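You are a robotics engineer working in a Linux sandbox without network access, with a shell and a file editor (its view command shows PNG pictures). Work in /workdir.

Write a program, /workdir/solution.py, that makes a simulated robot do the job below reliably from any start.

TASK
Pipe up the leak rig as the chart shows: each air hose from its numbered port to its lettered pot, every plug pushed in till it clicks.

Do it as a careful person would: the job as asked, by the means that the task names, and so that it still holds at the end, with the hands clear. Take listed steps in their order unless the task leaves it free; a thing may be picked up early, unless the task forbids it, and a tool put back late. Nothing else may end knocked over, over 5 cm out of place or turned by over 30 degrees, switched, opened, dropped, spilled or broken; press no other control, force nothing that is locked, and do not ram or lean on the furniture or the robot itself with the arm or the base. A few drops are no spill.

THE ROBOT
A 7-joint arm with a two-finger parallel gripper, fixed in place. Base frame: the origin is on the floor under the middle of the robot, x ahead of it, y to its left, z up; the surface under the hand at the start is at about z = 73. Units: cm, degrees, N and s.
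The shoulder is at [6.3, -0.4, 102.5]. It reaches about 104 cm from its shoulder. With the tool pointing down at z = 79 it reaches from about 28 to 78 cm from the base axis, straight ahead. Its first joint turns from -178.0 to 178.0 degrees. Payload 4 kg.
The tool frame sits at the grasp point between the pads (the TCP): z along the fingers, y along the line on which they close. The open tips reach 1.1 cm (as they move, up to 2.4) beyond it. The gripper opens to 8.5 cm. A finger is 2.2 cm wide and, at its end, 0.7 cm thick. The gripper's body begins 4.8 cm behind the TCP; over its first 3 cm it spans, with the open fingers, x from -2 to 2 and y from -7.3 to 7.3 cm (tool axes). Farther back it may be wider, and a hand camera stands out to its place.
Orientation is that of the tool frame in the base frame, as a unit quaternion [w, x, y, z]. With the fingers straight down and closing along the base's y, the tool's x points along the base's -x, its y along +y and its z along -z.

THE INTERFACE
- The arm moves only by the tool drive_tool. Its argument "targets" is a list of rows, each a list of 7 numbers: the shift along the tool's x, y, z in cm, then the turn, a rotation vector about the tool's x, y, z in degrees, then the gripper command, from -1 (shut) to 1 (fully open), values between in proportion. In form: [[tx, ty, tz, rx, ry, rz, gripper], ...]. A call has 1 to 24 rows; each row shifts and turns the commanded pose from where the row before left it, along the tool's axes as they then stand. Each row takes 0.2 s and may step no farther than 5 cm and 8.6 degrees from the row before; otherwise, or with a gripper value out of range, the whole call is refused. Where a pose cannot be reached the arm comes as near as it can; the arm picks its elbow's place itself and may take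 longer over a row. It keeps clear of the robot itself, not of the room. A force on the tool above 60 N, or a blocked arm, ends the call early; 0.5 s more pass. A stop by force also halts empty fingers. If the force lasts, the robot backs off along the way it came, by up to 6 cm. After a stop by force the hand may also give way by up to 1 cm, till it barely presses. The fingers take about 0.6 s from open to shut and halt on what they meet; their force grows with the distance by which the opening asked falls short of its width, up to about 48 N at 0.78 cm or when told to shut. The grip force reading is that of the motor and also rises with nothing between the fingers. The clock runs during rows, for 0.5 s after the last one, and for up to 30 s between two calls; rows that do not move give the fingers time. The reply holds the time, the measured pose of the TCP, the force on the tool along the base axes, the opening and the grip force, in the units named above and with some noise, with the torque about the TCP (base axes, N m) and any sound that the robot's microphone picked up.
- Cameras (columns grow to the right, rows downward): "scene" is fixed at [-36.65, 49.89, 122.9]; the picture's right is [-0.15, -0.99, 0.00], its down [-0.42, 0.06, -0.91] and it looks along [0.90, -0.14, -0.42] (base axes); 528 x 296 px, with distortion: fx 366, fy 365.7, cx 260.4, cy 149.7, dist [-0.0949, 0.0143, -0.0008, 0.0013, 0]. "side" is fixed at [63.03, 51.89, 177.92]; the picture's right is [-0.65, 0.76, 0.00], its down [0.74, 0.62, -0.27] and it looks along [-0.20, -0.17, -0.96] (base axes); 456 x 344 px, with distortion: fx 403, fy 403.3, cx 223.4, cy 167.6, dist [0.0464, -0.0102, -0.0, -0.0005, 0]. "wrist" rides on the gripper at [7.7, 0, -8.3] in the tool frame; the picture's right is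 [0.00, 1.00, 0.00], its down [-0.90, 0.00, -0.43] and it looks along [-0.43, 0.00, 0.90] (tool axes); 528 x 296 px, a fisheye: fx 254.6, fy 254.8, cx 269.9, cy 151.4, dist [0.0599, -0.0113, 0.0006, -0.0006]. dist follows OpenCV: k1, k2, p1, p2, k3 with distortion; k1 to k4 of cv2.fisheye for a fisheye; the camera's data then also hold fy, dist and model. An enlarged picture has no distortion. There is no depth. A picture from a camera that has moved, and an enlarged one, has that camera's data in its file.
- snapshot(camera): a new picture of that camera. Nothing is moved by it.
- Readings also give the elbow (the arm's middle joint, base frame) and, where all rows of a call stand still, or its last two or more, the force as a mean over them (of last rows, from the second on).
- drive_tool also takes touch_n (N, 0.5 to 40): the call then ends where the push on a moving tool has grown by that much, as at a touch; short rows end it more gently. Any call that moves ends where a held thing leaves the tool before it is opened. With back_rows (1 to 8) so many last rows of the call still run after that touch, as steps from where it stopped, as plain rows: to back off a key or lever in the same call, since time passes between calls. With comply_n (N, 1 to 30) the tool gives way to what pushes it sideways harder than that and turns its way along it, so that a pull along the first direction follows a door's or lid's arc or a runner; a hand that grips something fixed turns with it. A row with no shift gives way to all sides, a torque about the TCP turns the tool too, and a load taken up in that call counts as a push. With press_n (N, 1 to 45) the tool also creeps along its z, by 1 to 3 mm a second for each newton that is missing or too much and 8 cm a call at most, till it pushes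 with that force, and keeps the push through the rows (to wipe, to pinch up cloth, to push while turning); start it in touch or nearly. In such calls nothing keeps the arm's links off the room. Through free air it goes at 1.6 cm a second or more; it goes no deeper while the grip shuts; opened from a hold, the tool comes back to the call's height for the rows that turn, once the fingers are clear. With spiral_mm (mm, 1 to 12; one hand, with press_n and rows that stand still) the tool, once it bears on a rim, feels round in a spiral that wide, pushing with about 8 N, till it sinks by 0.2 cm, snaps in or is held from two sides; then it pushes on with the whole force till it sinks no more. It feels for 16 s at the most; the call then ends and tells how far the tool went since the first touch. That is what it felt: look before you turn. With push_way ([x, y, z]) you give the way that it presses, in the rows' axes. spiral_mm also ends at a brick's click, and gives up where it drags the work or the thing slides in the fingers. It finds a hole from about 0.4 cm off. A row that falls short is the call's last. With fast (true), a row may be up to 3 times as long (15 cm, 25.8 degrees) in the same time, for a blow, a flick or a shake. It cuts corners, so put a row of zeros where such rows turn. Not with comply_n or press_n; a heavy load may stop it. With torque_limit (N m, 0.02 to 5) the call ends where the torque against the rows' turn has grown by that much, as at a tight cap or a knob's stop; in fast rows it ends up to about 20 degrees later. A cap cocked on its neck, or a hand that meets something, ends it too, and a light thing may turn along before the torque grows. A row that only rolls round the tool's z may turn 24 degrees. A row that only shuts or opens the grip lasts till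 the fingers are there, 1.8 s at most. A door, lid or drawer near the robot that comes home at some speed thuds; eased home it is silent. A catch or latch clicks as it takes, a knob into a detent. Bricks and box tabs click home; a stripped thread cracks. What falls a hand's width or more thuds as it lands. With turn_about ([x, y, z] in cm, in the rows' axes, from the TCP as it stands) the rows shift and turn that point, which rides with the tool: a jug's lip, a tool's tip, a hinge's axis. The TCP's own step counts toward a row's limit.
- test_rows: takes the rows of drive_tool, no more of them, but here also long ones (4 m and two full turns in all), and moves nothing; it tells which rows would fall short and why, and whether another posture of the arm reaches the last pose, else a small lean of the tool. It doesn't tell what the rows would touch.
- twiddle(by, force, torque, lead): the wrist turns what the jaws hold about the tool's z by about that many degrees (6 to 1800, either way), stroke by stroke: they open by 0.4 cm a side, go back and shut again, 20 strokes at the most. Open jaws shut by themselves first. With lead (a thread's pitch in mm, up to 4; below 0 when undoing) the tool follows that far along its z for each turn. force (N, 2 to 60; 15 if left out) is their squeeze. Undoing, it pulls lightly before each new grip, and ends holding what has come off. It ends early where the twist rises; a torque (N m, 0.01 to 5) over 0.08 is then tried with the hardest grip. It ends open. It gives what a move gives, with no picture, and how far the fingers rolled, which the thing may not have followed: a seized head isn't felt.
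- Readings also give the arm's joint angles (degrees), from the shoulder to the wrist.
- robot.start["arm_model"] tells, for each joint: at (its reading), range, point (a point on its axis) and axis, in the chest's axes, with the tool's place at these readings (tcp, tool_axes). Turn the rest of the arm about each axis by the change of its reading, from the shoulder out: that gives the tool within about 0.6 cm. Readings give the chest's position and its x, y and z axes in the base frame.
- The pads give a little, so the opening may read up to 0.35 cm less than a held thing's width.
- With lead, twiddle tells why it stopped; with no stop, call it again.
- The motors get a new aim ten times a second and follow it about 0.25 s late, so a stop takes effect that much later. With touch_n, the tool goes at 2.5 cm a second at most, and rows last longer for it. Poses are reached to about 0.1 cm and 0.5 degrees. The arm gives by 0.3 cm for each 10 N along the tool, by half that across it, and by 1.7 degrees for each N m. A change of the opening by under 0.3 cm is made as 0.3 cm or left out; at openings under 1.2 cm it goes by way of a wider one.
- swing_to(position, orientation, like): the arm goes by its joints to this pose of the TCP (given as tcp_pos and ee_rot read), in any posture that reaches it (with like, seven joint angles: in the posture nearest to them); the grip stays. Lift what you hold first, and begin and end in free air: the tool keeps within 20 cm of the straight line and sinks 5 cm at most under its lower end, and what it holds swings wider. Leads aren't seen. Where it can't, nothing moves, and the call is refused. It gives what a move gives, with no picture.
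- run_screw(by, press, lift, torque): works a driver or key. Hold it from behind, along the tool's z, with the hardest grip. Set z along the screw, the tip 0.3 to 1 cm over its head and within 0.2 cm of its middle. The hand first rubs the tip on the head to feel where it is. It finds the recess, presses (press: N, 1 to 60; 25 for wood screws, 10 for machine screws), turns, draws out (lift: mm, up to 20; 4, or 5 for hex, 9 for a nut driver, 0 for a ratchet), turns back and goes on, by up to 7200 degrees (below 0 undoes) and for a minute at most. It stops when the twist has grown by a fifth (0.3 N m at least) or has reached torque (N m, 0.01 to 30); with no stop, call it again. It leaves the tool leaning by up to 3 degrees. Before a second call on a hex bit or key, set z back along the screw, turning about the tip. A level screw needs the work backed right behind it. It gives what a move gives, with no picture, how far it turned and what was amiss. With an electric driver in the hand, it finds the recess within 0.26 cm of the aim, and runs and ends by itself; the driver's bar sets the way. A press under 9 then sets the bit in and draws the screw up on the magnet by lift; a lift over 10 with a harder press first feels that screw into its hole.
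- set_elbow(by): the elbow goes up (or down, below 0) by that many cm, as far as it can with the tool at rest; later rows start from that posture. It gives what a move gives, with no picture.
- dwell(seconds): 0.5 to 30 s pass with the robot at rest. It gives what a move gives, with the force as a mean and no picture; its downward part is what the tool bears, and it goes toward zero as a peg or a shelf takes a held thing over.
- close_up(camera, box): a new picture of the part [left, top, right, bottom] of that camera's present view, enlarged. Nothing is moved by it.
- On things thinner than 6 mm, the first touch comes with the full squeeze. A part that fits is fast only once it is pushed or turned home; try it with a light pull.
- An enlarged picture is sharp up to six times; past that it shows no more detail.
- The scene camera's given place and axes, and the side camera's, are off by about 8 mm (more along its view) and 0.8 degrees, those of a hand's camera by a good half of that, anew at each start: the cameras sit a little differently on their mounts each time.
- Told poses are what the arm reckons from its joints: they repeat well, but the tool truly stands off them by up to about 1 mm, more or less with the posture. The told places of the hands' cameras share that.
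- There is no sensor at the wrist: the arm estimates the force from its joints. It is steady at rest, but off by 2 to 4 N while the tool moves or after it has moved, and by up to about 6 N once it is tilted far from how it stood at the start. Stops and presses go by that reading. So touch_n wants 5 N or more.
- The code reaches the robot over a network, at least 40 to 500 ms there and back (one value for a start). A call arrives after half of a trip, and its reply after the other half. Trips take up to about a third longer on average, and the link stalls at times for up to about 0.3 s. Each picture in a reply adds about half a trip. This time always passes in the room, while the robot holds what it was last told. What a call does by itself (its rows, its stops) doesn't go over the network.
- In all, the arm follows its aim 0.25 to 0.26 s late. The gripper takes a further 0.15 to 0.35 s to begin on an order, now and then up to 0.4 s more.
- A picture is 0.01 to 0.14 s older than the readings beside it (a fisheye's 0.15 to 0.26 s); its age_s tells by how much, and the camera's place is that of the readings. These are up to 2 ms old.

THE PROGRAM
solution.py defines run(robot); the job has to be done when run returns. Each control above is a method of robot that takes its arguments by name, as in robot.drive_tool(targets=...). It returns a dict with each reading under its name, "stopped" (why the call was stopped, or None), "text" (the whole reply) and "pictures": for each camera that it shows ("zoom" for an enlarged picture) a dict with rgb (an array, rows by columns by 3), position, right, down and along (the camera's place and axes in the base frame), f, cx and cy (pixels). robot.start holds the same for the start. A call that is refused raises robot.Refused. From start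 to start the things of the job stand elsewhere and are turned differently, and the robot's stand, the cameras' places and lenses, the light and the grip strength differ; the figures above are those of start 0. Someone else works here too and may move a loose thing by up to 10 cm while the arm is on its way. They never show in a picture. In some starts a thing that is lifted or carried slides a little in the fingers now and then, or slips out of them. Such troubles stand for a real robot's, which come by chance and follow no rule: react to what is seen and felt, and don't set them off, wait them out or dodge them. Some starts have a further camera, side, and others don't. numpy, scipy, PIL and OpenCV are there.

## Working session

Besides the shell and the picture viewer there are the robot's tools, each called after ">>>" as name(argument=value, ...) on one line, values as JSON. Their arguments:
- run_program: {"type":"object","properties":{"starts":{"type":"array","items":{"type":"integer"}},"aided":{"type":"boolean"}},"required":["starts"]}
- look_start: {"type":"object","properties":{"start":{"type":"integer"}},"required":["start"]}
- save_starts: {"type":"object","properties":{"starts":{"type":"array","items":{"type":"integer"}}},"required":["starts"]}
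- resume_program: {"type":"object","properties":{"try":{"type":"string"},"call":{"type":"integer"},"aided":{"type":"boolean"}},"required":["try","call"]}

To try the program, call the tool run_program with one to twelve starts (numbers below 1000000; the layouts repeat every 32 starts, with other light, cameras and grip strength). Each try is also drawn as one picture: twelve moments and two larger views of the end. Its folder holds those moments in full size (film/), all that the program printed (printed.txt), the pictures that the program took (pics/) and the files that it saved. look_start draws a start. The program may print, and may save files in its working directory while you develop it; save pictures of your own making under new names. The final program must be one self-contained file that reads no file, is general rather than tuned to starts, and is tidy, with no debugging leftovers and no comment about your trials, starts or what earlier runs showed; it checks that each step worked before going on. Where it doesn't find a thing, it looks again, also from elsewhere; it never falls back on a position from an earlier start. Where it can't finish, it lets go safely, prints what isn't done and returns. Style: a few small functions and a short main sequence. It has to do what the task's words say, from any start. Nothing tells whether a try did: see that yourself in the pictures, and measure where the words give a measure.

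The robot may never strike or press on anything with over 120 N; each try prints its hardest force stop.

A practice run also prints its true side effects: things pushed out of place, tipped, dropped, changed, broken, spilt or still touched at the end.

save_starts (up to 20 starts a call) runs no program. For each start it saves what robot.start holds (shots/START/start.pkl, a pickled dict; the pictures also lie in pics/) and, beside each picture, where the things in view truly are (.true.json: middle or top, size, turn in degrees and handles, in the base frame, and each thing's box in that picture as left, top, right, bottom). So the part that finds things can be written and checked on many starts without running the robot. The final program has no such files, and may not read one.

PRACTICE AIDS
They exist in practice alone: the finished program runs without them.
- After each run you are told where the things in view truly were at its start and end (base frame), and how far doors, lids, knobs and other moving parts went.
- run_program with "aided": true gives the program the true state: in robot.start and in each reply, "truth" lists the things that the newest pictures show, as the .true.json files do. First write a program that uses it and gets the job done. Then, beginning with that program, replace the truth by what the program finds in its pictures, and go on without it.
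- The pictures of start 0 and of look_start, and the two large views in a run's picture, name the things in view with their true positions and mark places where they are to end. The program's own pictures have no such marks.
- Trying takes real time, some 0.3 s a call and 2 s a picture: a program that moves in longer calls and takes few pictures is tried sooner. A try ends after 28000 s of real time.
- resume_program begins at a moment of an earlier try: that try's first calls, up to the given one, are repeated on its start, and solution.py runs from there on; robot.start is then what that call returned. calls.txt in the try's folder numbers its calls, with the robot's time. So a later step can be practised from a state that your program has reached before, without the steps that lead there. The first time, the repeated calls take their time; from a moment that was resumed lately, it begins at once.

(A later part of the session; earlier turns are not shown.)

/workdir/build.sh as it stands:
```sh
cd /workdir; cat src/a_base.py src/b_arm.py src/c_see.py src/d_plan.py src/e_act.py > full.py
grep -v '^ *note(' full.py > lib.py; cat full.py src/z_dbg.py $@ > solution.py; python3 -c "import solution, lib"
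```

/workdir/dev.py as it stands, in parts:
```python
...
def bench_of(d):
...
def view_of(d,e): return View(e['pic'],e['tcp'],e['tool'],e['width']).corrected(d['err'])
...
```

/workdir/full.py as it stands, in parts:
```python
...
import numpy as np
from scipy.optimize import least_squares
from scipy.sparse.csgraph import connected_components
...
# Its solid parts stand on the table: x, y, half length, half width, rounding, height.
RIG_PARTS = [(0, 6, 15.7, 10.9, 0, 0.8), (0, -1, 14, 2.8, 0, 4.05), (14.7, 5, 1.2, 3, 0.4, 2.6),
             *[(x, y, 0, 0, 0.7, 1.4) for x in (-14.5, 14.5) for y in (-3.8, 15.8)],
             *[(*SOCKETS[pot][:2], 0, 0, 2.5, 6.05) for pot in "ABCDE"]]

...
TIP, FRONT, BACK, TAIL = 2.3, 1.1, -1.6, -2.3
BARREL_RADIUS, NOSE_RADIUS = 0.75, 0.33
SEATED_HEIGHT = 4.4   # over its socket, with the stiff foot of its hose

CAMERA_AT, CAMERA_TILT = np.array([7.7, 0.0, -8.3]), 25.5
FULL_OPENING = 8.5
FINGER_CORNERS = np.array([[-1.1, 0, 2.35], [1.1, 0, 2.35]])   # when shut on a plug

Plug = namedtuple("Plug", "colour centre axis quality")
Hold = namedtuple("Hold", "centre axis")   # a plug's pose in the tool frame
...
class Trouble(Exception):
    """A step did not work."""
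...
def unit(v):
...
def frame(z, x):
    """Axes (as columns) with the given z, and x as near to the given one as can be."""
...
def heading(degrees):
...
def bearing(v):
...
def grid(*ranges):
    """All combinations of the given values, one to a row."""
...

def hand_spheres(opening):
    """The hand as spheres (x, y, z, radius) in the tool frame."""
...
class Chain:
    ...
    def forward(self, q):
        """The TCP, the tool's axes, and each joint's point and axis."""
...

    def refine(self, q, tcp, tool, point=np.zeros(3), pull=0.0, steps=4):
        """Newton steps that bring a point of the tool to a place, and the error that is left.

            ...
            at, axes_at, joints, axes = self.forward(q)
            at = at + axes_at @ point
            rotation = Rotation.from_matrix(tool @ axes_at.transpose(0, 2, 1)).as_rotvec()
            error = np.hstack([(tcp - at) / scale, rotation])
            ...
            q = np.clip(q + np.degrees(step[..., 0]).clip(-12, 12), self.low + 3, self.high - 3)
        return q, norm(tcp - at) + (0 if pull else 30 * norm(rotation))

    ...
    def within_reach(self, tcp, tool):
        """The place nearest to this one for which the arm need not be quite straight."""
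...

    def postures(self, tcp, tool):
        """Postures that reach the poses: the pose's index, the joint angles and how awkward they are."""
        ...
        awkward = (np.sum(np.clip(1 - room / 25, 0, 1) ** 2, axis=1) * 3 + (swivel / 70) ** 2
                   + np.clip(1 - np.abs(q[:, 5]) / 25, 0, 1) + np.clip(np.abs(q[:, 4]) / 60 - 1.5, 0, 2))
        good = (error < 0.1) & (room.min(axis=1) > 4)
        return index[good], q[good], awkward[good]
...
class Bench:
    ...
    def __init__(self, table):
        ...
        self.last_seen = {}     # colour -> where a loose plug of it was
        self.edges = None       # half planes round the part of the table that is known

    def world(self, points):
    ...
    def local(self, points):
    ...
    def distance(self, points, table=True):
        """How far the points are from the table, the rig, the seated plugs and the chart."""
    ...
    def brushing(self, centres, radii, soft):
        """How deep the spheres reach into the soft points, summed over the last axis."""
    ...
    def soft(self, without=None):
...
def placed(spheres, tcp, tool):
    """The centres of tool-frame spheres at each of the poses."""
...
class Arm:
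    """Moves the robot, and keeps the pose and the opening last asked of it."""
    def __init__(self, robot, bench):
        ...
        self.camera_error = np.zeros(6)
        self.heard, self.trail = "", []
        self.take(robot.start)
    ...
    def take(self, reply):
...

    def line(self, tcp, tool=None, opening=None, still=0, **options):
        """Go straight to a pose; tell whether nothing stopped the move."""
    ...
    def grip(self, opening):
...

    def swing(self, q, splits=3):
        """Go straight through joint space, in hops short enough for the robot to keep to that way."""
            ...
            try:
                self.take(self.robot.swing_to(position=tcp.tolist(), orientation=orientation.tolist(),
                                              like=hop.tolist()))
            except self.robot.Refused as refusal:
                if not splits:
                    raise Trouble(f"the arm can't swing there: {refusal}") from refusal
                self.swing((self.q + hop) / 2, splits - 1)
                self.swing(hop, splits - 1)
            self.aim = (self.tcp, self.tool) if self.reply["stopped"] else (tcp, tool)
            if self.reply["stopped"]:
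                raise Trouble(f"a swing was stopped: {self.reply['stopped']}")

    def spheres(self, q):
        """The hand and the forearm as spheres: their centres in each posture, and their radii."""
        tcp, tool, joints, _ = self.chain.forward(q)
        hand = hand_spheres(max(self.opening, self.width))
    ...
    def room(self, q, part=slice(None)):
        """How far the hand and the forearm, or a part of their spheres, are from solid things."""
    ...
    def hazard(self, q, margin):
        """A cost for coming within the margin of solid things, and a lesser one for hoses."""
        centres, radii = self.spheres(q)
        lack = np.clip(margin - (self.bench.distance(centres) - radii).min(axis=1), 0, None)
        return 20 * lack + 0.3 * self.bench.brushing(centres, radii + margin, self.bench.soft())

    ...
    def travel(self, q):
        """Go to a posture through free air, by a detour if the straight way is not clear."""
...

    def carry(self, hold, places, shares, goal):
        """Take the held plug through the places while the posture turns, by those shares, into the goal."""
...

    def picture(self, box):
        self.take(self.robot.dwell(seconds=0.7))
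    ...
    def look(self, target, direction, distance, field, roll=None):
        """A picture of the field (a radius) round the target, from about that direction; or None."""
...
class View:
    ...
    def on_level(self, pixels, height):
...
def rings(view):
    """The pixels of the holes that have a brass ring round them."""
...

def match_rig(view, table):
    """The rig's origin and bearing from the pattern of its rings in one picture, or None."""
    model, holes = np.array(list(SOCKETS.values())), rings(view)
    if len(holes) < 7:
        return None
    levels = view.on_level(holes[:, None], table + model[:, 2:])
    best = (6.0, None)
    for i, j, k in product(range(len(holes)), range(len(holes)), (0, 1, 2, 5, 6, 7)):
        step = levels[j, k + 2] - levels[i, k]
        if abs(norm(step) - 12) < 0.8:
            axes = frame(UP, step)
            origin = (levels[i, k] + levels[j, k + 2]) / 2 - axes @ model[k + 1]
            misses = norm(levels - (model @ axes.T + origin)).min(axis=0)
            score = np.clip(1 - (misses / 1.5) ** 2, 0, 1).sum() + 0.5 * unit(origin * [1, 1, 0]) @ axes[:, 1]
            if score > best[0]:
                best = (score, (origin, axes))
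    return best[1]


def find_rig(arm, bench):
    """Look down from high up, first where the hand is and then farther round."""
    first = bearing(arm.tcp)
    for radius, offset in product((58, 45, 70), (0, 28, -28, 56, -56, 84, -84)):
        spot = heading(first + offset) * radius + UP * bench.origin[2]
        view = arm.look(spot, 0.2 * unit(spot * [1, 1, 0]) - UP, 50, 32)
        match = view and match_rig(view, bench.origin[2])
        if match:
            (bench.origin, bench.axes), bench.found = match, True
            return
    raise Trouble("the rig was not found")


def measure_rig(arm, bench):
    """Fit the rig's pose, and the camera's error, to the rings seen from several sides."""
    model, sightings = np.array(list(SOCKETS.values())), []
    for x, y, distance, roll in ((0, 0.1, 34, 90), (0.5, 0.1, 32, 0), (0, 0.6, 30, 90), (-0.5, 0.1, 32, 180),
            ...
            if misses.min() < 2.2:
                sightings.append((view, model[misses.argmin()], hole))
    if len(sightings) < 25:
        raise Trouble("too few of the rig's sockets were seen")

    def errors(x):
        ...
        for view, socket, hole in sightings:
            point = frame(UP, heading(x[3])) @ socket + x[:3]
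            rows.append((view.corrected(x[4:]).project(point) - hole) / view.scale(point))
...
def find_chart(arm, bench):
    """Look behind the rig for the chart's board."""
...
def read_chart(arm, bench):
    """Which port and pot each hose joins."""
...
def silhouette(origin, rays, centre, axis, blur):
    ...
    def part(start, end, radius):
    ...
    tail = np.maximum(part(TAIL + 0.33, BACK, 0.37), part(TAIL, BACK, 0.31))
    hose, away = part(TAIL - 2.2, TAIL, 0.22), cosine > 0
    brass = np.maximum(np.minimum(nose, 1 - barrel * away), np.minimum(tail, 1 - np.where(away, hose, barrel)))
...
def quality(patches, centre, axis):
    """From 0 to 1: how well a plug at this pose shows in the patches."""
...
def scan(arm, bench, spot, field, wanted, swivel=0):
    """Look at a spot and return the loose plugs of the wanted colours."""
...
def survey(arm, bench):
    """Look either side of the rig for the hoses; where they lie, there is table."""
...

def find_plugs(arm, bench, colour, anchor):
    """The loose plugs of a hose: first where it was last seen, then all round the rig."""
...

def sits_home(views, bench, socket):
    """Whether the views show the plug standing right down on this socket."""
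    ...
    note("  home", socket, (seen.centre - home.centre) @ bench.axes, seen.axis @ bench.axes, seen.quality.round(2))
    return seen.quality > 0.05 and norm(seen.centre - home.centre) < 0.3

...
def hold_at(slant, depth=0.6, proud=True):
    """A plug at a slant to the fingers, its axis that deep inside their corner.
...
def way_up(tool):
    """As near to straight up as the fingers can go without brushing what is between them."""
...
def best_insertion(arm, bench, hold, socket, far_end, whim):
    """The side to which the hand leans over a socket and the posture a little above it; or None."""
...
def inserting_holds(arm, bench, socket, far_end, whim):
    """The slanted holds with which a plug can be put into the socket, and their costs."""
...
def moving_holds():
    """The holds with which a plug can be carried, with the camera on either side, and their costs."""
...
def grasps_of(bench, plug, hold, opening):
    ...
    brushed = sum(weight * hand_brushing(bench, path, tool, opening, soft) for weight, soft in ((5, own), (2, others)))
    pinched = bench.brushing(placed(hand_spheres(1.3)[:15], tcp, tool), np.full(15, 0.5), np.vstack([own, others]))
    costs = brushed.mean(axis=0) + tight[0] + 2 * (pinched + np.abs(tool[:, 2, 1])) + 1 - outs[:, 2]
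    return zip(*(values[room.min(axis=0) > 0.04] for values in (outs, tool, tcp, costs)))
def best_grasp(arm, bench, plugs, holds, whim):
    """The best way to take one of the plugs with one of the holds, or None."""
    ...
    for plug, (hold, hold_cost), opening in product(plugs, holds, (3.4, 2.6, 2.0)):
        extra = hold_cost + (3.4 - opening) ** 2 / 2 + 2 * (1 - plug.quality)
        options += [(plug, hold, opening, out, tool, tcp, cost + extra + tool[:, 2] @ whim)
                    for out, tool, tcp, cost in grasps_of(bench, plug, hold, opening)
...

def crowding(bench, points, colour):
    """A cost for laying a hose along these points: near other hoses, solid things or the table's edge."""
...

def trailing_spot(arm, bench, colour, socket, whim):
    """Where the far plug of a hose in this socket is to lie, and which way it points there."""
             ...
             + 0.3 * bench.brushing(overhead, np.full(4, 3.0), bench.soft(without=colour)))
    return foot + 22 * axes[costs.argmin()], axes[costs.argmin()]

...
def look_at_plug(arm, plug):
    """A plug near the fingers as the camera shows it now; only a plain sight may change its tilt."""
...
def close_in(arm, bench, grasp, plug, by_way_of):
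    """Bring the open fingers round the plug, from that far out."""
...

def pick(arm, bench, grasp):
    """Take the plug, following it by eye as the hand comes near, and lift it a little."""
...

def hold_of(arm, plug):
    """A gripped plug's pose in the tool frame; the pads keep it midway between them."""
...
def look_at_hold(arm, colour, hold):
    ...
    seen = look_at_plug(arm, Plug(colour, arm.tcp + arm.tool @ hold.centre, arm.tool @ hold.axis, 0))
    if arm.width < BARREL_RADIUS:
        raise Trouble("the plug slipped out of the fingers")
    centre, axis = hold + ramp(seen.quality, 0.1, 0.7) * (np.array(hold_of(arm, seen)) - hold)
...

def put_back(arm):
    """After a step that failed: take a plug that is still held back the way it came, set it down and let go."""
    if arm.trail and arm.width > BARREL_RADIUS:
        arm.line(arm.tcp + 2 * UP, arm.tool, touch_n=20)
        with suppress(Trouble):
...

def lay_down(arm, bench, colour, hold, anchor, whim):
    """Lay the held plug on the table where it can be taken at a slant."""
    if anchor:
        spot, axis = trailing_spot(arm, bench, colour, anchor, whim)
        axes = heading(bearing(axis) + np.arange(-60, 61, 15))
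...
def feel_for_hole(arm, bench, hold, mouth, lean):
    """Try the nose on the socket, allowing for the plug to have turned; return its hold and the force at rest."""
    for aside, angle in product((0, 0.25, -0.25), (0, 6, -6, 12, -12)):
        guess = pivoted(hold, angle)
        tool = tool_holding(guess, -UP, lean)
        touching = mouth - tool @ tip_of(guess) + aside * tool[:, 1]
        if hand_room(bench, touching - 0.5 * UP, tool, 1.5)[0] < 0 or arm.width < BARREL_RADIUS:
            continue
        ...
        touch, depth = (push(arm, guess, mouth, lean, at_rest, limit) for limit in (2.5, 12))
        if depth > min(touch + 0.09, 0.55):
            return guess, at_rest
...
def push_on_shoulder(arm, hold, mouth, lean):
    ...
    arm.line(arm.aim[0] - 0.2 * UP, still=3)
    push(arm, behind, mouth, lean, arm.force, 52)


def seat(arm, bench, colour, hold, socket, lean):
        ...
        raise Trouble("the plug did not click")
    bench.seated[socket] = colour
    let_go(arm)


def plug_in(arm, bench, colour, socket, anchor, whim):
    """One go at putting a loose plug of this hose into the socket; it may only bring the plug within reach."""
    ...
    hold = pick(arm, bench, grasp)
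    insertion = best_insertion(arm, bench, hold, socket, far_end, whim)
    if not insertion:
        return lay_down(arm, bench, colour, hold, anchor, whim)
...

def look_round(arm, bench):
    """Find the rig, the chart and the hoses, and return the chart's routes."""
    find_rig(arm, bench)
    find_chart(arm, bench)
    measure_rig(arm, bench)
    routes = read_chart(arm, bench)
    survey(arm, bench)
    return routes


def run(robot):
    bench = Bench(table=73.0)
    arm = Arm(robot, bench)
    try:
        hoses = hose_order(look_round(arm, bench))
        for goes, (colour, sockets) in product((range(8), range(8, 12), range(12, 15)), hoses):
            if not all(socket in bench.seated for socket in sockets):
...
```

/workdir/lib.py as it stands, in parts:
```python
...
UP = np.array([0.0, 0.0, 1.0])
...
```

```bash
cd /workdir && grep -h -B1 -A3 'home.* 0.0[0-9]$' runs/026_start21/dbg.txt runs/026_start5/dbg.txt runs/026_start3/dbg.txt runs/026_start1/dbg.txt | grep home | sed 's/  */ /g' | awk '$NF<0.1'; cat > t6.py <<'E'
from dev import *
pos,neg=[],[]
for r in (1,3,5,9,10,14,21):
    d=load(f'026_start{r}'); b=bench_of(d); L=d['log']
    for i in range(1,len(L)-2):
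        if not (L[i]['tag'].startswith('inspect') and not L[i-1]['tag'].startswith('inspect')): continue
        V=[view_of(d,e) for e in L[i:i+3]]; S=L[i]['seated']
        for s in SOCKETS:
            for col in ([S[s]] if s in S else ['yellow','black']):
                c=b.socket(s)+FRONT*UP; p=fit_plug(V,Plug(col,c,-UP,0),stiffness=1.,nod=1.)
                A=np.array([Patch(v,col,.1,p.centre,p.axis).agreement(p.centre,p.axis) for v in V])
                (pos if s in S else neg).append((r,s,col,*[round(float(x),2) for x in (*(A.sum(0)[0]/(A.sum(0)[1]+.05)),norm(p.centre-c),p.quality)]))
print(len(pos),len(neg))
for k in (3,4,5): print(k,sorted(pos,key=lambda x:x[k])[:4])
print(sorted(pos,key=lambda x:-x[6])[:4])
print(sorted(neg,key=lambda x:-x[3])[:5]); print(sorted([n for n in neg if n[6]<.3],key=lambda x:-x[3])[:6])
E
python3 t6.py
```

```text
 home 4 [0.04 0. 0.03] [ 0.03 -0.03 -1. ] 0.02
 home 4 [-0.01 -0.01 0.07] [ 0.02 -0.04 -1. ] 0.06
 home 4 [ 0.03 -0.07 0.11] [-0.01 -0.02 -1. ] 0.08
 home E [-0.01 0.06 0.05] [ 0.04 0.01 -1. ] 0.09
216 288
3 [(3, '3', 'green', 0.56, 0.38, 0.9, 0.08, 0.12), (1, '3', 'green', 0.57, 0.74, 0.94, 0.13, 0.27), (5, '3', 'green', 0.58, 0.74, 0.91, 0.09, 0.27), (5, '3', 'green', 0.58, 0.67, 0.91, 0.13, 0.24)]
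4 [(21, '4', 'blue', 0.83, 0.1, 0.9, 0.05, 0.02), (1, 'E', 'blue', 0.86, 0.14, 0.92, 0.08, 0.09), (5, '4', 'blue', 0.78, 0.16, 0.93, 0.08, 0.06), (3, '4', 'blue', 0.73, 0.17, 0.92, 0.14, 0.08)]
5 [(21, '5', 'black', 0.9, 0.67, 0.58, 0.05, 0.62), (21, '5', 'black', 0.91, 0.65, 0.6, 0.07, 0.64), (9, '5', 'black', 0.91, 0.78, 0.65, 0.03, 0.72), (21, '5', 'black', 0.9, 0.7, 0.65, 0.08, 0.72)]
[(3, 'D', 'yellow', 0.86, 0.91, 0.8, 0.24, 0.8), (10, 'C', 'black', 0.73, 0.85, 0.87, 0.23, 0.62), (10, 'C', 'black', 0.76, 0.79, 0.88, 0.23, 0.67), (14, '2', 'yellow', 0.92, 0.75, 0.74, 0.22, 0.85)]
[(5, '3', 'yellow', 0.74, 0.65, 0.83, 0.66, 0.54), (5, '3', 'yellow', 0.74, 0.63, 0.82, 0.69, 0.55), (3, '3', 'yellow', 0.73, 0.64, 0.8, 0.5, 0.49), (5, '3', 'yellow', 0.73, 0.62, 0.81, 0.66, 0.49), (3, '3', 'yellow', 0.72, 0.67, 0.8, 0.49, 0.52)]
[(5, 'A', 'yellow', 0.51, 0.14, 0.98, 0.23, 0.01), (1, 'A', 'yellow', 0.5, 0.09, 0.98, 0.23, 0.0), (3, 'A', 'yellow', 0.5, 0.12, 0.98, 0.27, 0.0), (1, 'A', 'yellow', 0.49, 0.1, 0.98, 0.2, 0.0), (14, 'E', 'black', 0.15, 0.24, 0.94, 0.16, 0.0), (14, 'E', 'black', 0.14, 0.23, 0.94, 0.16, 0.0)]
```

```bash
cd /workdir && cat > t7.py <<'E'
from dev import *
import re
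COL={}
out=[]
for r in (1,2,3,5,9,10,14,21):
    d=load(f'026_start{r}'); S=d['states']
    for e in d['log']:
        if not e['tag'].startswith('look_at_hold') or not e['truth']: continue
        n=int(e['tag'].split('@')[1]); col=[s for s in S if s['call']<n][-1]['args'][0]
        T=min([t for t in e['truth'] if t['name']=='hose plug'],key=lambda t:norm(t['centre']-e['tcp']),default=None)
        if T is None or norm(T['centre']-e['tcp'])>4: continue
        v=view_of(d,e); c=np.array(T['centre'])
        # the axis in the fingers' plane with the true tilt, nose forward
        A=[e['tool']@[np.sin(a),0,np.cos(a)] for a in np.radians(np.arange(10,75))]
        a=min(A,key=lambda a:abs(np.degrees(np.arccos(abs(a[2])))-min(T['tilt'],180-T['tilt'])))
        s=fit_plug([v],Plug(col,c,a,0),1.,(.3,.12,.06),3.)
        if s.quality<.95:
            o=[fit_plug([v],Plug(col,c,turn(k*e['tool'][:,1])@a,0),1.,(.3,.12,.06),1.) for k in (45,-45,25,-25)]
            out.append((r,n,col,round(float(s.quality),2),[(round(float(p.quality),2),round(np.degrees(np.arccos(min(1,p.axis@a))))) for p in o]))
print(len(out))
for o in out:
    if any(q>o[3] and a>12 for q,a in o[4]): print(o)
E
python3 t7.py
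```

```text
75
(1, 839, 'green', 0.77, [(0.73, 32), (0.0, 44), (0.79, 13), (0.77, 4)])
(2, 3915, 'blue', 0.86, [(0.86, 31), (0.0, 43), (0.87, 20), (0.84, 5)])
(3, 523, 'green', 0.92, [(0.92, 33), (0.0, 38), (0.95, 18), (0.9, 3)])
(3, 603, 'green', 0.38, [(0.41, 46), (0.32, 29), (0.38, 13), (0.41, 7)])
(3, 661, 'blue', 0.79, [(0.81, 32), (0.46, 34), (0.85, 17), (0.7, 5)])
(5, 182, 'yellow', 0.72, [(0.73, 26), (0.77, 30), (0.72, 16), (0.74, 17)])
(5, 260, 'black', 0.86, [(0.66, 32), (0.82, 41), (0.78, 11), (0.89, 28)])
(5, 913, 'green', 0.06, [(0.08, 52), (0.02, 27), (0.04, 13), (0.05, 11)])
(9, 459, 'black', 0.73, [(0.58, 34), (0.74, 42), (0.66, 11), (0.78, 28)])
(9, 840, 'green', 0.27, [(0.82, 47), (0.13, 51), (0.66, 34), (0.23, 11)])
(9, 1275, 'blue', 0.16, [(0.58, 45), (0.15, 52), (0.5, 36), (0.12, 21)])
(10, 467, 'red', 0.87, [(0.84, 28), (0.81, 18), (0.89, 13), (0.84, 9)])
(10, 670, 'green', 0.87, [(0.86, 29), (0.0, 42), (0.89, 14), (0.85, 7)])
(10, 711, 'green', 0.87, [(0.79, 31), (0.0, 43), (0.89, 14), (0.86, 7)])
(10, 800, 'green', 0.9, [(0.89, 28), (0.0, 36), (0.93, 13), (0.9, 8)])
(14, 263, 'black', 0.8, [(0.6, 34), (0.81, 42), (0.71, 11), (0.87, 29)])
(14, 329, 'black', 0.94, [(1.0, 28), (0.89, 20), (0.96, 11), (0.94, 10)])
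(21, 237, 'black', 0.76, [(0.71, 33), (0.57, 48), (0.77, 14), (0.55, 27)])
(21, 727, 'blue', 0.84, [(0.86, 31), (0.55, 33), (0.87, 17), (0.73, 11)])
```

```bash
cd /workdir && cat ed.py && cp -r src old/src_026 && python3 - <<'E'
from ed import *
A,B,C,D,Ee=('src/a_base.py','src/b_arm.py','src/c_see.py','src/d_plan.py','src/e_act.py')
def rep(f,old,new):
    s=open(f).read(); assert s.count(old)==1,(f,old[:60],s.count(old)); open(f,'w').write(s.replace(old,new))
def between(f,a,b,new):
    s=open(f).read(); i=s.index(a); j=s.index(b,i) if b else len(s); open(f,'w').write(s[:i]+new+s[j:])

# ---- base
rep(A,"from scipy.optimize import","from scipy.linalg import block_diag\nfrom scipy.optimize import")
rep(A,"(14.7, 5, 1.2, 3, 0.4, 2.6),\n","(14.7, 5, 1.2, 3, 0.4, 2.6),\n             (16.5, 27, 0, 20, 0.45, 1.0),\n")
rep(A,"BARREL_RADIUS, NOSE_RADIUS = 0.75, 0.33\n","BARREL_RADIUS, NOSE_RADIUS, HOSE_RADIUS = 0.75, 0.33, 0.22\n")
rep(A,"FULL_OPENING = 8.5\n","FULL_OPENING = 8.5\nMAST = np.array([-7.5, 19.5])   # a part of the robot's own stand\n")
rep(A,'''def hand_spheres(opening):''','''def bend(path, errors):
    """Shift a path of postures smoothly, with its ends fixed, till their errors are small."""
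    ties = np.kron(np.diff(np.eye(len(path)), axis=0)[:, 1:-1], np.eye(7))
    stiffness = 0.01 * ties.T @ ties + 0.001 * np.eye(ties.shape[1])
    q = path[1:-1]
    for limit in np.geomspace(10, 1, 24):
        error = errors(q)
        slope = np.stack([errors(q + nudge) - error for nudge in 0.2 * np.eye(7)], axis=1) / 0.2
        gradient = (slope @ error[..., None]).ravel() + stiffness @ (q - path[1:-1]).ravel()
        step = np.linalg.solve(block_diag(*slope @ slope.transpose(0, 2, 1)) + stiffness, gradient).reshape(q.shape)
        q = q - step / np.maximum(1, np.abs(step).max(axis=1, keepdims=True) / limit)
    return np.vstack([path[0], q, path[-1]])


def hand_spheres(opening):''')
rep(A,'''def refine(self, q, tcp, tool, point=np.zeros(3), pull=0.0, steps=4):
        """Newton steps that bring a point of the tool to a place, and the error that is left.''','''def refine(self, q, tcp, tool, pull=0.0, steps=4):
        """Newton steps that bring the tool to a pose, and the error that is left.''')
rep(A,"            at = at + axes_at @ point\n","")
rep(A,"norm(tcp - at) + (0 if pull else 30 * norm(rotation))","norm(tcp - at) + 30 * norm(rotation)")
rep(A,'''    def postures(self, tcp, tool):''','''    def near_mast(self, q):
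        """How far the upper arm, the forearm and the hand are within the room that the robot keeps round its mast."""
        tcp, _, joints, _ = self.forward(q)
        ends = np.concatenate([joints[:, 1::2], tcp[:, None]], axis=1)[..., :2]
        return np.clip([10, 14, 14] - norm(np.linspace(ends[:, :-1], ends[:, 1:], 9) - MAST).min(axis=0), 0, None)

    def postures(self, tcp, tool):''')
rep(A,'''np.clip(np.abs(q[:, 4]) / 60 - 1.5, 0, 2))''','''np.clip(np.abs(q[:, 4]) / 60 - 1.5, 0, 2)
                   + 0.6 * self.near_mast(q).max(axis=1))''')
rep(A,'''        self.edges = None ''','''        self.tried = []         # where plugs were reached for since the last click
        self.edges = None ''')

# ---- arm
rep(B,'''self.heard, self.trail = "", []''','''self.heard, self.trail, self.gripped = "", [], FULL_OPENING''')
rep(B,'''    def line(self, tcp''','''    def holding(self):
        return abs(self.width - self.gripped) < 0.6 * self.gripped

    def line(self, tcp''')
rep(B,"def swing(self, q, splits=3):","def swing(self, q, splits=2):")
between(B,"            try:\n                self.take(self.robot.swing_to","    def spheres(",'''            try:
                self.take(self.robot.swing_to(position=tcp.tolist(), orientation=orientation.tolist(),
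                                              like=hop.tolist()))
            except self.robot.Refused as refusal:
                if splits:
                    self.swing((self.q + hop) / 2, splits - 1)
                    self.swing(hop, splits - 1)
                elif not self.line(tcp, tool) or norm(self.tcp - tcp) > 2:
                    raise Trouble(f"the arm can't go there: {refusal}") from refusal
            self.aim = (self.tcp, self.tool) if self.reply["stopped"] else (tcp, tool)
            if self.reply["stopped"]:
                raise Trouble(f"a swing was stopped: {self.reply['stopped']}")

''')
rep(B,'''        """A cost for coming within the margin of solid things, and a lesser one for hoses."""''','''        """A cost for coming within the margin of solid things, and lesser ones for hoses and the mast."""''')
rep(B,'''        return 20 * lack + 0.3 * self.bench.brushing(centres, radii + margin, self.bench.soft())''','''        brushed = self.bench.brushing(centres, radii + margin, self.bench.soft())
        return 20 * lack + 0.3 * brushed + self.chain.near_mast(q).max(axis=1)''')
between(B,"    def carry(","    def picture(",'''    def carrying_path(self, hold, places, shares, goal):
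        """Postures that take the held plug through the places while they turn, by those shares, into the goal."""
        knots, steps = np.arange(len(places) + 1), np.linspace(0, len(places), 4 * len(places) + 1)
        corners = np.vstack([self.tcp + self.tool @ hold.centre, places])
        way = np.array([np.interp(steps, knots, line) for line in corners.T]).T[1:-1]
        blend = self.q + np.outer(np.interp(steps, knots, [0, *shares]), goal - self.q)
        upright = self.chain.forward(blend[1:-1])[1].transpose(0, 2, 1)

        def errors(q):
            (tcp, tool, _, _), (centres, radii) = self.chain.forward(q), self.spheres(q)
            return np.hstack([tcp + tool @ hold.centre - way, 5 * Rotation.from_matrix(tool @ upright).as_rotvec(),
                              0.7 * (q - q.clip(self.chain.low + 9, self.chain.high - 9)), self.chain.near_mast(q),
                              2 * np.clip(1.5 + radii - self.bench.distance(centres), 0, None)])
        path = bend(blend, errors)
        note("  carry", "miss", norm(errors(path[1:-1])[:, :3]).max().round(1), "room", self.room(path[1:-1]).min().round(1), "mast", self.chain.near_mast(path).max().round(1), "jump", np.abs(np.diff(path, axis=0)).max().round())
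        if self.room(path[1:-1]).min() < 0.3 or norm(errors(path[1:-1])[:, :3]).max() > 5:
            raise Trouble("no clear way to carry the plug")
        return path

    def carry(self, *way):
        """Follow the carrying path, minding the grip and the pull of the hose."""
        path, at_rest = self.carrying_path(*way), self.force
        for i in range(1, len(path)):
            if i % 2 == 0 or np.abs(path[i + 1] - self.q).max() > 35:
                self.trail.append(self.q)
                self.swing(path[i])
                if not self.holding():
                    raise Trouble("the plug slipped out of the fingers")
                if norm(self.force - at_rest) > 16:
                    raise Trouble("the hose caught on something")

''')

# ---- seeing
between(C,"def match_rig(","def measure_rig(",'''def match_rig(view, table):
    """From the pattern of rings in one picture: how many sockets show, and the rig's origin and axes."""
    model, holes = np.array(list(SOCKETS.values())), rings(view)
    levels = view.on_level(holes[:, None], table + model[:, 2:])
    best = (0, 0, None, None)
    for i, j, k in product(range(len(holes)), range(len(holes)), (0, 1, 2, 5, 6, 7)):
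        step = levels[j, k + 2] - levels[i, k]
        if abs(norm(step) - 12) < 0.8:
            axes = frame(UP, step)
            origin = (levels[i, k] + levels[j, k + 2]) / 2 - axes @ model[k + 1]
            misses = norm(levels - (model @ axes.T + origin)).min(axis=0)
            score = np.clip(1 - (misses / 1.5) ** 2, 0, 1).sum() + 0.5 * unit(origin * [1, 1, 0]) @ axes[:, 1]
            if score > best[0]:
                best = (score, np.sum(misses < 1.2), origin, axes)
    return best[1:]


def find_rig(arm, bench):
    """Look down from high up, first where the hand is and then farther round, till the whole rig shows."""
    first = bearing(arm.tcp)
    for radius, offset in product((58, 45, 70), (0, 28, -28, 56, -56, 84, -84)):
        spot = heading(first + offset) * radius + UP * bench.origin[2]
        for roll, enough in ((None, 10), (first, 10), (first + 120, 9), (first - 120, 9)):
            view = arm.look(spot, 0.2 * unit(spot * [1, 1, 0]) - UP, 50, 32, roll)
            count, origin, axes = match_rig(view, bench.origin[2]) if view else (0, None, None)
            if count >= enough:
                bench.origin, bench.axes, bench.found = origin, axes, True
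                return
            if count < 6:
                break
            spot = origin + 6.5 * axes[:, 1]
    raise Trouble("the rig was not found")


''')
rep(C,"                sightings.append((view, model[misses.argmin()], hole))\n    if len(sightings) < 25:\n        raise Trouble(\"too few of the rig's sockets were seen\")",
"                sightings.append((view, misses.argmin(), hole))\n    if np.bincount([sighting[1] for sighting in sightings], minlength=len(model)).min() < 2:\n        raise Trouble(\"not all of the rig's sockets were seen\")")
rep(C,"point = frame(UP, heading(x[3])) @ socket + x[:3]","point = frame(UP, heading(x[3])) @ model[socket] + x[:3]")
rep(C,"part(TAIL - 2.2, TAIL, 0.22)","part(TAIL - 2.2, TAIL, HOSE_RADIUS)")
between(C,"def find_plugs(","def sits_home(",'''def bare_stretches(bench, colour):
    """The middles and directions of the thin, straight bits of a hose."""
    points, found = bench.hoses.get(colour, np.empty((0, 3))), []
    for point in points:
        if all(norm(point - middle) > 1.5 for middle, _ in found):
            near = points[norm(points - point) < 2]
            spread, axes = np.linalg.eigh(np.cov(near.T, bias=True) + 1e-6 * np.eye(3))
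            if len(near) > 15 and spread[1] < 0.12 and spread[2] > 0.9:
                found.append((near.mean(axis=0), axes[:, 2]))
    return np.reshape(found, (-1, 2, 3))


def hose_end(bench, colour, anchor):
    """The farthest bit that shows of a hose, or None."""
    middles = bare_stretches(bench, colour)[:, 0]
    if len(middles) < 3:
        return None
    return middles[norm((middles - (bench.socket(anchor) if anchor else bench.origin))[:, :2]).argmax()]


def find_plugs(arm, bench, colour, anchor):
    """The loose plugs of a hose, sought where it last lay and then all round; none if only the hose itself shows."""
    last = bench.last_seen.pop(colour, bench.origin)
    first = ((2 * last + bench.socket(anchor)) / 3 + 2 * UP, 18) if anchor else (last, 13)
    around = bench.world([(0, 6, 2), (-29, 7, 0), (29, 7, 0), (0, 26, 0), (30, 28, 0), (-30, 28, 0), (50, 8, 0)])
    for spot, field in [first, *[(spot, 20) for spot in around[np.argsort(norm(around - last))]]]:
        plugs = scan(arm, bench, spot, field, [colour])
        end = None if plugs else hose_end(bench, colour, anchor)
        if end is not None:
            plugs = scan(arm, bench, (end + spot) / 2, 22, [colour], swivel=50)
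            end = hose_end(bench, colour, anchor)
        if plugs or end is not None:
            bench.last_seen.setdefault(colour, end)
            return plugs
    raise Trouble(f"the {colour} hose was not found")


''')
rep(C,"norm(seen.centre - home.centre) < 0.3","norm(seen.centre - home.centre) < 0.35")

# ---- planning
rep(D,'''    pinched = bench.brushing(placed(hand_spheres(1.3)[:15], tcp, tool), np.full(15, 0.5), np.vstack([own, others]))
''','''    pads = placed(grid((-0.8, 0, 0.8), (-1, 1), (2.0, 1.2, 0.4, -0.4, -1.1)), tcp, tool)
    pinched = bench.brushing(pads, np.full(30, 0.5), np.vstack([own, others]))
''')
rep(D,'''        extra = hold_cost + (3.4 - opening) ** 2 / 2 + 2 * (1 - plug.quality)
''','''        failures = sum(norm(plug.centre - place) < 1.5 for place in bench.tried)
        extra = hold_cost + (3.4 - opening) ** 2 / 2 + 2 * (1 - plug.quality) + 3 * failures
''')
rep(D,'''def crowding(bench''','''def best_pinch(arm, bench, colour, ends, whim):
    """The best way to take the hose itself, a little way from one of these ends; or None."""
    stretches = []
    for (middle, axis), end in product(bare_stretches(bench, colour), ends):
        if middle[2] < bench.origin[2] + 0.8:
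            middle, axis = np.append(middle[:2], bench.origin[2] + HOSE_RADIUS), unit(axis * [1, 1, 0])
        if 2 < norm(end - middle) < 9:
            stretches.append(Plug(colour, middle, axis * np.sign(axis @ (end - middle)), 2 - norm(end - middle) / 4))
    holds = [(Hold(*(np.array(hold_at(slant, depth, proud=False)) * [side, side, 1])), abs(slant - 90) / 40 - depth)
             for slant, depth, side in product((70, 90, 110), (0.06, 0.6), (1, -1))]
    return best_grasp(arm, bench, stretches, holds, whim)


def crowding(bench''')
rep(D,"def trailing_spot(arm, bench, colour, socket, whim):","def trailing_spot(arm, bench, colour, socket, whim, reach=22):")
rep(D,"return foot + 22 * axes[costs.argmin()], axes","return foot + reach * axes[costs.argmin()], axes")

# ---- handling
between(Ee,"def pick(","def hold_of(",'''def come_near(arm, bench, grasp):
    """Bring the half-open hand to 4 cm from the grasp."""
    bench.tried.append(grasp.plug.centre)
    tcp = grasp.plug.centre - grasp.tool @ grasp.hold.centre
    places = tcp + 4 * grasp.out + np.outer([7, 0], unit(grasp.out + UP))
    far, near = arm.chain.refine(np.tile(grasp.q, (2, 1)), places, grasp.tool, pull=0.02, steps=12)[0]
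    arm.grip(3.6)
    arm.travel(far)
    arm.swing(near)


def shut_on(arm, radius):
    arm.grip(0)
    if abs(arm.width - 2 * radius) > 0.28:
        raise Trouble(f"the fingers closed to {arm.width} cm instead of {2 * radius}")
    arm.gripped = arm.width


def lift(arm, bench, colour):
    bench.hoses.pop(colour, None)
    arm.line(arm.chain.within_reach(arm.tcp + 4 * way_up(arm.tool), arm.tool), arm.tool)
    arm.trail = [arm.q]


def pick(arm, bench, grasp):
    """Take the plug, following it by eye as the hand comes near, and lift it a little."""
    come_near(arm, bench, grasp)
    plug = look_at_plug(arm, grasp.plug)
    if plug.quality < 0.25 or norm(plug.centre - grasp.plug.centre) > 1.2:
        raise Trouble("the plug is no longer where it was seen")
    close_in(arm, bench, grasp, plug, 2.5)
    for _ in range(2):
        seen = look_at_plug(arm, plug)
        if seen.quality < 0.4 or norm((seen.centre - plug.centre) @ arm.tool * [1, 0.4, 1]) < 0.3:
            break
        plug = seen
        close_in(arm, bench, grasp, plug, 0)
    shut_on(arm, BARREL_RADIUS)
    hold = hold_of(arm, plug)
    lift(arm, bench, plug.colour)
    return look_at_hold(arm, plug.colour, hold)


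def pinch(arm, bench, grasp):
    """Take a bare stretch of a hose and lift it a little."""
    come_near(arm, bench, grasp)
    close_in(arm, bench, grasp, grasp.plug, 2.5)
    shut_on(arm, HOSE_RADIUS)
    lift(arm, bench, grasp.plug.colour)
    return grasp.hold


''')
rep(Ee,'''    if arm.width < BARREL_RADIUS:
        raise Trouble("the plug slipped''','''    if not arm.holding():
        raise Trouble("the plug slipped''')
rep(Ee,"if arm.trail and arm.width > BARREL_RADIUS:","if arm.trail and arm.holding():")
rep(Ee,'''def lay_down(arm, bench, colour, hold, anchor, whim):
    """Lay the held plug on the table where it can be taken at a slant."""
    if anchor:
        spot, axis = trailing_spot(arm, bench, colour, anchor, whim)''','''def lay_down(arm, bench, colour, hold, anchor, whim, reach=22):
    """Lay what is held on the table, where the plug can be taken at a slant."""
    if anchor:
        spot, axis = trailing_spot(arm, bench, colour, anchor, whim, reach)''')
rep(Ee,'''    for aside, angle in product((0, 0.25, -0.25), (0, 6, -6, 12, -12)):
''','''    tries = product((0, 0.22, -0.22), (0, 6, -6, 12, -12))
    for aside, angle in sorted(tries, key=lambda offsets: np.hypot(40 * offsets[0], offsets[1])):
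''')
rep(Ee,"< 0 or arm.width < BARREL_RADIUS:","< 0 or not arm.holding():")
rep(Ee,'''        if depth > min(touch + 0.09, 0.55):''','''        if touch > 0.72 and "snap" not in arm.heard:
            raise Trouble("the plug has shifted in the fingers")
        if depth > min(touch + 0.09, 0.55):''')
rep(Ee,'''    push(arm, behind, mouth, lean, arm.force, 52)
''','''    if push(arm, behind, mouth, lean, arm.force, 52) < 1 and "snap" not in arm.heard:
        arm.line(arm.aim[0], still=15, press_n=45, push_way=(-UP @ arm.aim[1]).tolist())
        note("  pressed", arm.force, arm.reply["text"][:200])
''')
rep(Ee,"    bench.seated[socket] = colour\n","    bench.seated[socket], bench.tried = colour, []\n")
between(Ee,"def plug_in(","    insertion = best_insertion(arm, bench, hold, socket, far_end, whim)\n    if not",'''def shift_hose(arm, bench, colour, plugs, anchor, whim, rival):
    """Lay the hose out better, by a plug or by the hose itself, unless the rival grasp will do; tell whether it was."""
    to_beat = rival.cost if rival else np.inf
    fetch = best_grasp(arm, bench, plugs, moving_holds(), whim) if to_beat > 11 else None
    to_beat = min(to_beat, fetch.cost + 9 if fetch else np.inf)
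    ends = [plug.centre for plug in plugs] or [bench.last_seen[colour]]
    drag = best_pinch(arm, bench, colour, ends, whim) if to_beat > 15 else None
    note("  fetch", show(fetch), "drag", show(drag))
    if drag and drag.cost + 13 < to_beat:
        lay_down(arm, bench, colour, pinch(arm, bench, drag), anchor, whim, reach=16)
    elif fetch and fetch.cost + 9 <= to_beat:
        lay_down(arm, bench, colour, pick(arm, bench, fetch), anchor, whim)
    elif rival:
        return False
    else:
        raise Trouble(f"the {colour} plug can't be reached")
    return True


def plug_in(arm, bench, colour, socket, anchor, whim):
    """One go at putting a loose plug of this hose into the socket; it may only bring the plug within reach."""
    plugs = find_plugs(arm, bench, colour, anchor)
    far_end = bench.socket(anchor) if anchor else trailing_spot(arm, bench, colour, socket, whim)[0]
    grasp = best_grasp(arm, bench, plugs, inserting_holds(arm, bench, socket, far_end, whim), whim)
    note(colour, socket, [(bench.local(p.centre), p.axis @ bench.axes, p.quality.round(2)) for p in plugs], show(grasp))
    if shift_hose(arm, bench, colour, plugs, anchor, whim, grasp):
        return None
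    hold = pick(arm, bench, grasp)
''')
rep(Ee,'''                put_back(arm)
    inspect_rig''','''                put_back(arm)
            if colour not in bench.last_seen:
                return
    inspect_rig''')
between(Ee,"def look_round(","def run(",'''def look_round(arm, bench):
    """Find the rig, the chart and the hoses, and return the chart's routes."""
    for _ in range(3):
        try:
            find_rig(arm, bench)
            find_chart(arm, bench)
            measure_rig(arm, bench)
            routes = read_chart(arm, bench)
            survey(arm, bench)
            return routes
        except Trouble as trouble:
            print(f"looking round: {trouble}")
    raise Trouble("the rig and its chart could not be made out")


''')
E
sh build.sh; cat > tcarry2.py <<'E'
from tcarry import *
import full
for run,st,slant in (('026_start1',2,42),('026_start1',11,28),('026_start1',15,66),('026_start9',0,58),('026_start10',7,35),('026_start10',1,58),('026_start1',17,66),('026_start9',8,35)):
    d,arm,b,col,s,anchor,w,P,far=setup(run,st); b.hoses.pop(col,None); hold=hold_at(slant)
    ins=best_insertion(arm,b,hold,s,far,w); print(run,st,arm.q.round(),ins.q.round())
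    def carry(*a):
        t=time.time(); full.note=print; q=full.Arm.carrying_path(arm,*a); print('   ',round(time.time()-t,2),q[:,5].round()[::2],q[:,0].round()[::2])
    arm.carry=carry
    t=b.socket(s)+UP*(FRONT+4)
    arch_over(arm,hold,far,t,ins.q) if anchor else hang_and_trail(arm,b,hold,far,t,ins.q)
E
python3 tcarry2.py
```

```text
import re
def sub(path, old, new, count=1):
    s=open(path).read(); assert old in s,(path,old); open(path,'w').write(s.replace(old,new,count))
def put(path, name, text):
    """replace the function or method called name"""
    s=open(path).read(); m=re.search(r'^( *)def %s\(.*?(?=^\1(?:def |class |@|# ---)|^\S(?<=\n\S)|\Z)'%name,s,re.S|re.M)
    ind=m.group(1); L=s[m.start():].split('\n'); k=1
    while k<len(L) and (not L[k].strip() or L[k].startswith(ind+' ')): k+=1
    while not L[k-1].strip(): k-=1
    open(path,'w').write(s[:m.start()]+(text.strip('\n')+'\n' if text else '')+'\n'.join(L[k+(0 if text else (1 if ind else 2)):]))
026_start1 2 [  87.   76.   16.   38.   23.   96. -128.] [ 10.  39.  24. 120. -76.  59. -28.]
  carry miss 0.4 room 6.4 mast 0.0 jump 12.0
    0.42 [ 96. 100. 104. 108. 108. 108. 105.  96.  82.  77.  72.  70.  68.  64.  59.] [87. 87. 87. 81. 73. 50. 29. 13.  2.  3.  4.  5.  7.  8. 10.]
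026_start1 11 [ 100.   75.   17.   56.   29.   93. -137.] [ 43.  63.   0.  43. -15.  98. -32.]
  carry miss 0.2 room 5.5 mast 0.0 jump 8.0
    0.49 [ 93.  95.  98. 104. 108. 108. 108. 108. 106. 103. 101. 101. 101. 100.  98.] [100. 100. 100.  94.  89.  81.  73.  65.  60.  60.  60.  56.  51.  47.  43.]
026_start1 15 [ 68.  76.  -2.  29.  19. 106. 123.] [  6.  55.  18. 128. -86.  81.   3.]
  carry miss 0.4 room 2.3 mast 0.0 jump 16.0
    0.43 [106. 107. 108. 108. 106. 101.  93.  87.  83.  81.  81.] [68. 66. 62. 50. 38. 26. 17. 13.  8.  7.  6.]
026_start9 0 [  9.  78. -18.  26.  -0. 107. 147.] [ 61.  65. -17.  62.  77.  78.  55.]
  carry miss 0.2 room 6.4 mast 0.0 jump 10.0
    0.42 [107. 108. 108. 108. 108. 106.  99.  90.  80.  77.  76.  77.  78.  79.  78.] [ 9.  8.  8. 15. 23. 32. 38. 43. 47. 46. 47. 50. 54. 58. 61.]
026_start10 7 [108.  53.  17. 122. -30. -41. -11.] [  97.   43.   45.  106.  -86.   23. -112.]
  carry miss 6.7 room 5.5 mast 2.3 jump 20.0Traceback (most recent call last):
  File "/workdir/tcarry2.py", line 10, in <module>
    arch_over(arm,hold,far,t,ins.q) if anchor else hang_and_trail(arm,b,hold,far,t,ins.q)
                                                   ~~~~~~~~~~~~~~^^^^^^^^^^^^^^^^^^^^^^^^
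  File "/workdir/lib.py", line 1207, in hang_and_trail
    arm.carry(hold, np.array(places), (0, 0.25, 0.65, 1, 1, 1, 1), goal)
    ~~~~~~~~~^^^^^^^^^^^^^^^^^^^^^^^^^^^^^^^^^^^^^^^^^^^^^^^^^^^^^^^^^^^
  File "/workdir/tcarry2.py", line 7, in carry
    t=time.time(); full.note=print; q=full.Arm.carrying_path(arm,*a); print('   ',round(time.time()-t,2),q[:,5].round()[::2],q[:,0].round()[::2])
                                      ~~~~~~~~~~~~~~~~~~~~~~^^^^^^^^
  File "/workdir/full.py", line 414, in carrying_path
    raise Trouble("no clear way to carry the plug")
full.Trouble: no clear way to carry the plug
```

```bash
cd /workdir && cat > t8.py <<'E'
from tcarry import *
import full
d,arm,b,col,s,anchor,w,P,far=setup('026_start10',7); b.hoses.pop(col,None); hold=hold_at(35)
ins=best_insertion(arm,b,hold,s,far,w)
B=full.bend
def bend(path,errors):
    q=B(path,errors); e=errors(q[1:-1])
    for a,x in list(zip(q[1:-1],e))[:16]: print(a.round(),x[:3].round(1),x[3:6].round(1),x[6:13].max().round(1),x[13:16].round(1),x[16:].max().round(1))
    return q
full.bend=bend; full.note=print
arm.carry=lambda *a: full.Arm.carrying_path(arm,*a)
try: hang_and_trail(arm,b,hold,far,b.socket(s)+UP*(FRONT+4),ins.q)
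except Exception as e: print(e)
E
python3 t8.py
```

```text
[102.  49.  11. 123. -30. -43.  -8.] [ 0.1  0.  -0.1] [0.1 0.1 0.1] 0.0 [0.1 0.1 0. ] 0.0
[ 99.  46.   8. 124. -30. -44.  -4.] [ 0.1  0.  -0.1] [0.2 0.2 0.1] 0.0 [0.  0.1 0. ] 0.0
[ 97.  42.   5. 125. -31. -44.  -1.] [ 0.1  0.  -0.1] [0.3 0.2 0.2] 0.0 [0.  0.1 0. ] 0.0
[ 94.  39.   3. 126. -32. -43.   2.] [ 0. -0. -0.] [0.4 0.2 0.2] 0.0 [0.  0.1 0. ] 0.0
[ 92.  33.   0. 126. -36. -40.  -2.] [ 0.1  0.  -0.1] [0.6 0.3 0.4] 0.0 [0.  0.2 0. ] 0.0
[ 90.  27.  -1. 127. -41. -36.  -5.] [ 0.1  0.  -0.1] [0.9 0.3 0.6] 0.0 [0.  0.2 0. ] 0.0
[ 88.  24.  -6. 129. -46. -43. -11.] [ 0.  -0.  -0.1] [ 1.4 -0.   0.8] 0.0 [0.  0.2 0. ] 0.0
[ 89.  25. -10. 132. -49. -56. -21.] [ 0.2  0.1 -0.9] [ 2.1 -0.6  0.8] 0.0 [0. 1. 0.] 0.0
[ 92.  33.  -7. 127. -54. -58. -37.] [ 2.4 -0.6 -6.2] [ 2.  -0.8  0.7] 0.0 [0.  0.3 0. ] 0.0
[ 90.  29.  -9. 122. -59. -49. -44.] [ 2.2 -1.  -4.5] [ 2.  -0.8  1. ] 0.0 [0.  0.4 0. ] 0.0
[ 90.  25.  -9. 116. -67. -39. -52.] [ 1.2 -0.7 -2.1] [ 2.1 -0.5  1.1] 0.0 [0.  0.7 0. ] 0.0
[ 90.  22.  -2. 110. -77. -19. -61.] [ 0.2 -0.1 -0.3] [2.2 0.2 1.3] 0.0 [0.  0.1 0. ] 0.0
[ 91.  22.   4. 108. -80. -10. -74.] [ 0.1 -0.1 -0.2] [2.3 0.4 1.2] 0.0 [0.  0.2 0. ] 0.0
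[ 92.  23.   7. 106. -83.  -6. -86.] [ 0.1 -0.1 -0.2] [2.2 0.4 1.1] 0.0 [0.  0.2 0. ] 0.0
[ 92.  24.   8. 104. -86.  -1. -98.] [ 0.1 -0.1 -0.1] [2.  0.4 1. ] 0.0 [0.  0.2 0. ] 0.0
[  91.   25.   10.  103.  -90.    4. -109.] [ 0.1 -0.1 -0.1] [1.8 0.5 1. ] 0.0 [0.  0.2 0. ] 0.0
  carry miss 6.7 room 5.5 mast 2.3 jump 20.0
no clear way to carry the plug
```

```bash
cd /workdir && cat >> ed.py <<'E'
A,B,C,D,Ee=('src/a_base.py','src/b_arm.py','src/c_see.py','src/d_plan.py','src/e_act.py')
def rep(f,old,new):
    s=open(f).read(); assert s.count(old)==1,(f,old[:60],s.count(old)); open(f,'w').write(s.replace(old,new))
def between(f,a,b,new):
    s=open(f).read(); i=s.index(a); j=s.index(b,i) if b else len(s); open(f,'w').write(s[:i]+new+s[j:])
E
python3 - <<'E'
from ed import *
between(A,"def bend(","def hand_spheres(",'''def bend(path, errors):
    """Shift a path of postures smoothly, with its ends fixed, till their errors are small."""
    start, each = path[1:-1], np.eye(len(path))[:, 1:-1]
    ties = np.kron(np.vstack([0.1 * np.diff(each, axis=0), 0.03 * each]), np.eye(7))

    def shifted(shift):
        return start + shift.reshape(start.shape)

    def slopes(shift):
        nudged = np.stack([errors(shifted(shift) + nudge) for nudge in 0.1 * np.eye(8, 7)], axis=-1)
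        return np.vstack([block_diag(*(nudged[..., :7] - nudged[..., 7:]) / 0.1), ties])
    fit = least_squares(lambda shift: np.append(errors(shifted(shift)), ties @ shift), np.zeros(start.size), slopes,
                        x_scale=40, ftol=1e-3, max_nfev=50)
    return np.vstack([path[0], shifted(fit.x), path[-1]])


''')
rep(B,"2 * np.clip(1.5 + radii - self.bench.distance(centres), 0, None)])","2 * norm(np.clip(1.5 + radii - self.bench.distance(centres), 0, None))[:, None]])")
E
sh build.sh; python3 tcarry2.py
```

```text
026_start1 2 [  87.   76.   16.   38.   23.   96. -128.] [ 10.  39.  24. 120. -76.  59. -28.]
  carry miss 0.4 room 6.4 mast 0.0 jump 12.0
    0.31 [ 96. 100. 104. 108. 108. 108. 105.  97.  83.  78.  72.  71.  68.  64.  59.] [87. 87. 87. 81. 73. 50. 29. 13.  2.  3.  4.  5.  7.  8. 10.]
026_start1 11 [ 100.   75.   17.   56.   29.   93. -137.] [ 43.  63.   0.  43. -15.  98. -32.]
  carry miss 0.2 room 5.5 mast 0.0 jump 8.0
    0.27 [ 93.  95.  98. 104. 108. 108. 108. 108. 106. 103. 101. 101. 101. 100.  98.] [100. 100. 100.  94.  89.  81.  73.  65.  60.  60.  60.  56.  51.  47.  43.]
026_start1 15 [ 68.  76.  -2.  29.  19. 106. 123.] [  6.  55.  18. 128. -86.  81.   3.]
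  carry miss 0.4 room 2.3 mast 0.0 jump 16.0
    0.18 [106. 107. 108. 108. 107. 101.  93.  87.  83.  81.  81.] [68. 66. 62. 50. 38. 26. 17. 13.  8.  7.  6.]
026_start9 0 [  9.  78. -18.  26.  -0. 107. 147.] [ 61.  65. -17.  62.  77.  78.  55.]
  carry miss 0.2 room 6.4 mast 0.0 jump 10.0
    0.2 [107. 108. 108. 108. 108. 106.  99.  89.  80.  76.  76.  77.  78.  79.  78.] [ 9.  8.  8. 15. 23. 32. 38. 43. 47. 46. 46. 50. 54. 57. 61.]
026_start10 7 [108.  53.  17. 122. -30. -41. -11.] [  97.   43.   45.  106.  -86.   23. -112.]
  carry miss 0.3 room 5.5 mast 2.3 jump 13.0
    0.28 [-41. -43. -41. -31. -24. -14.  -6.  -1.   6.   5.   6.   9.  13.  18.  23.] [108.  99.  94.  91.  94.  94.  93.  92.  91.  91.  91.  91.  91.  93.  97.]
026_start10 1 [  45.   73.    2.   35.   18.  100. -144.] [90. 66.  0. 63. 41. 95. 37.]
  carry miss 0.1 room 5.1 mast 0.0 jump 19.0
    0.18 [100. 103. 106. 107. 106. 106. 104. 102. 100.  98.  95.] [45. 47. 50. 56. 62. 71. 80. 84. 89. 89. 90.]
026_start1 17 [  9.  74.  -2.  26. -11. 100. 149.] [ -4.  54.   0. 105. -87.  65. -23.]
  carry miss 0.1 room 6.3 mast 0.0 jump 19.0
    0.34 [100. 103. 107. 108. 108. 104.  99.  94.  88.  86.  83.  80.  76.  71.  65.] [  9.   9.   8.   4.  -0.  -9. -15. -19. -22. -21. -20. -17. -13.  -8.  -4.]
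026_start9 8 [ 22.  50.  -0. 121. -10. -43.   2.] [  30.   38.  -25.  115.  -80.  -29. -118.]
  carry miss 0.2 room 6.5 mast 0.0 jump 11.0
    0.2 [-43. -39. -35. -29. -24. -20. -16. -14. -12. -12. -14. -17. -21. -25. -29.] [22. 23. 23. 24. 24. 21. 18. 15. 13. 12. 12. 16. 20. 24. 30.]
```

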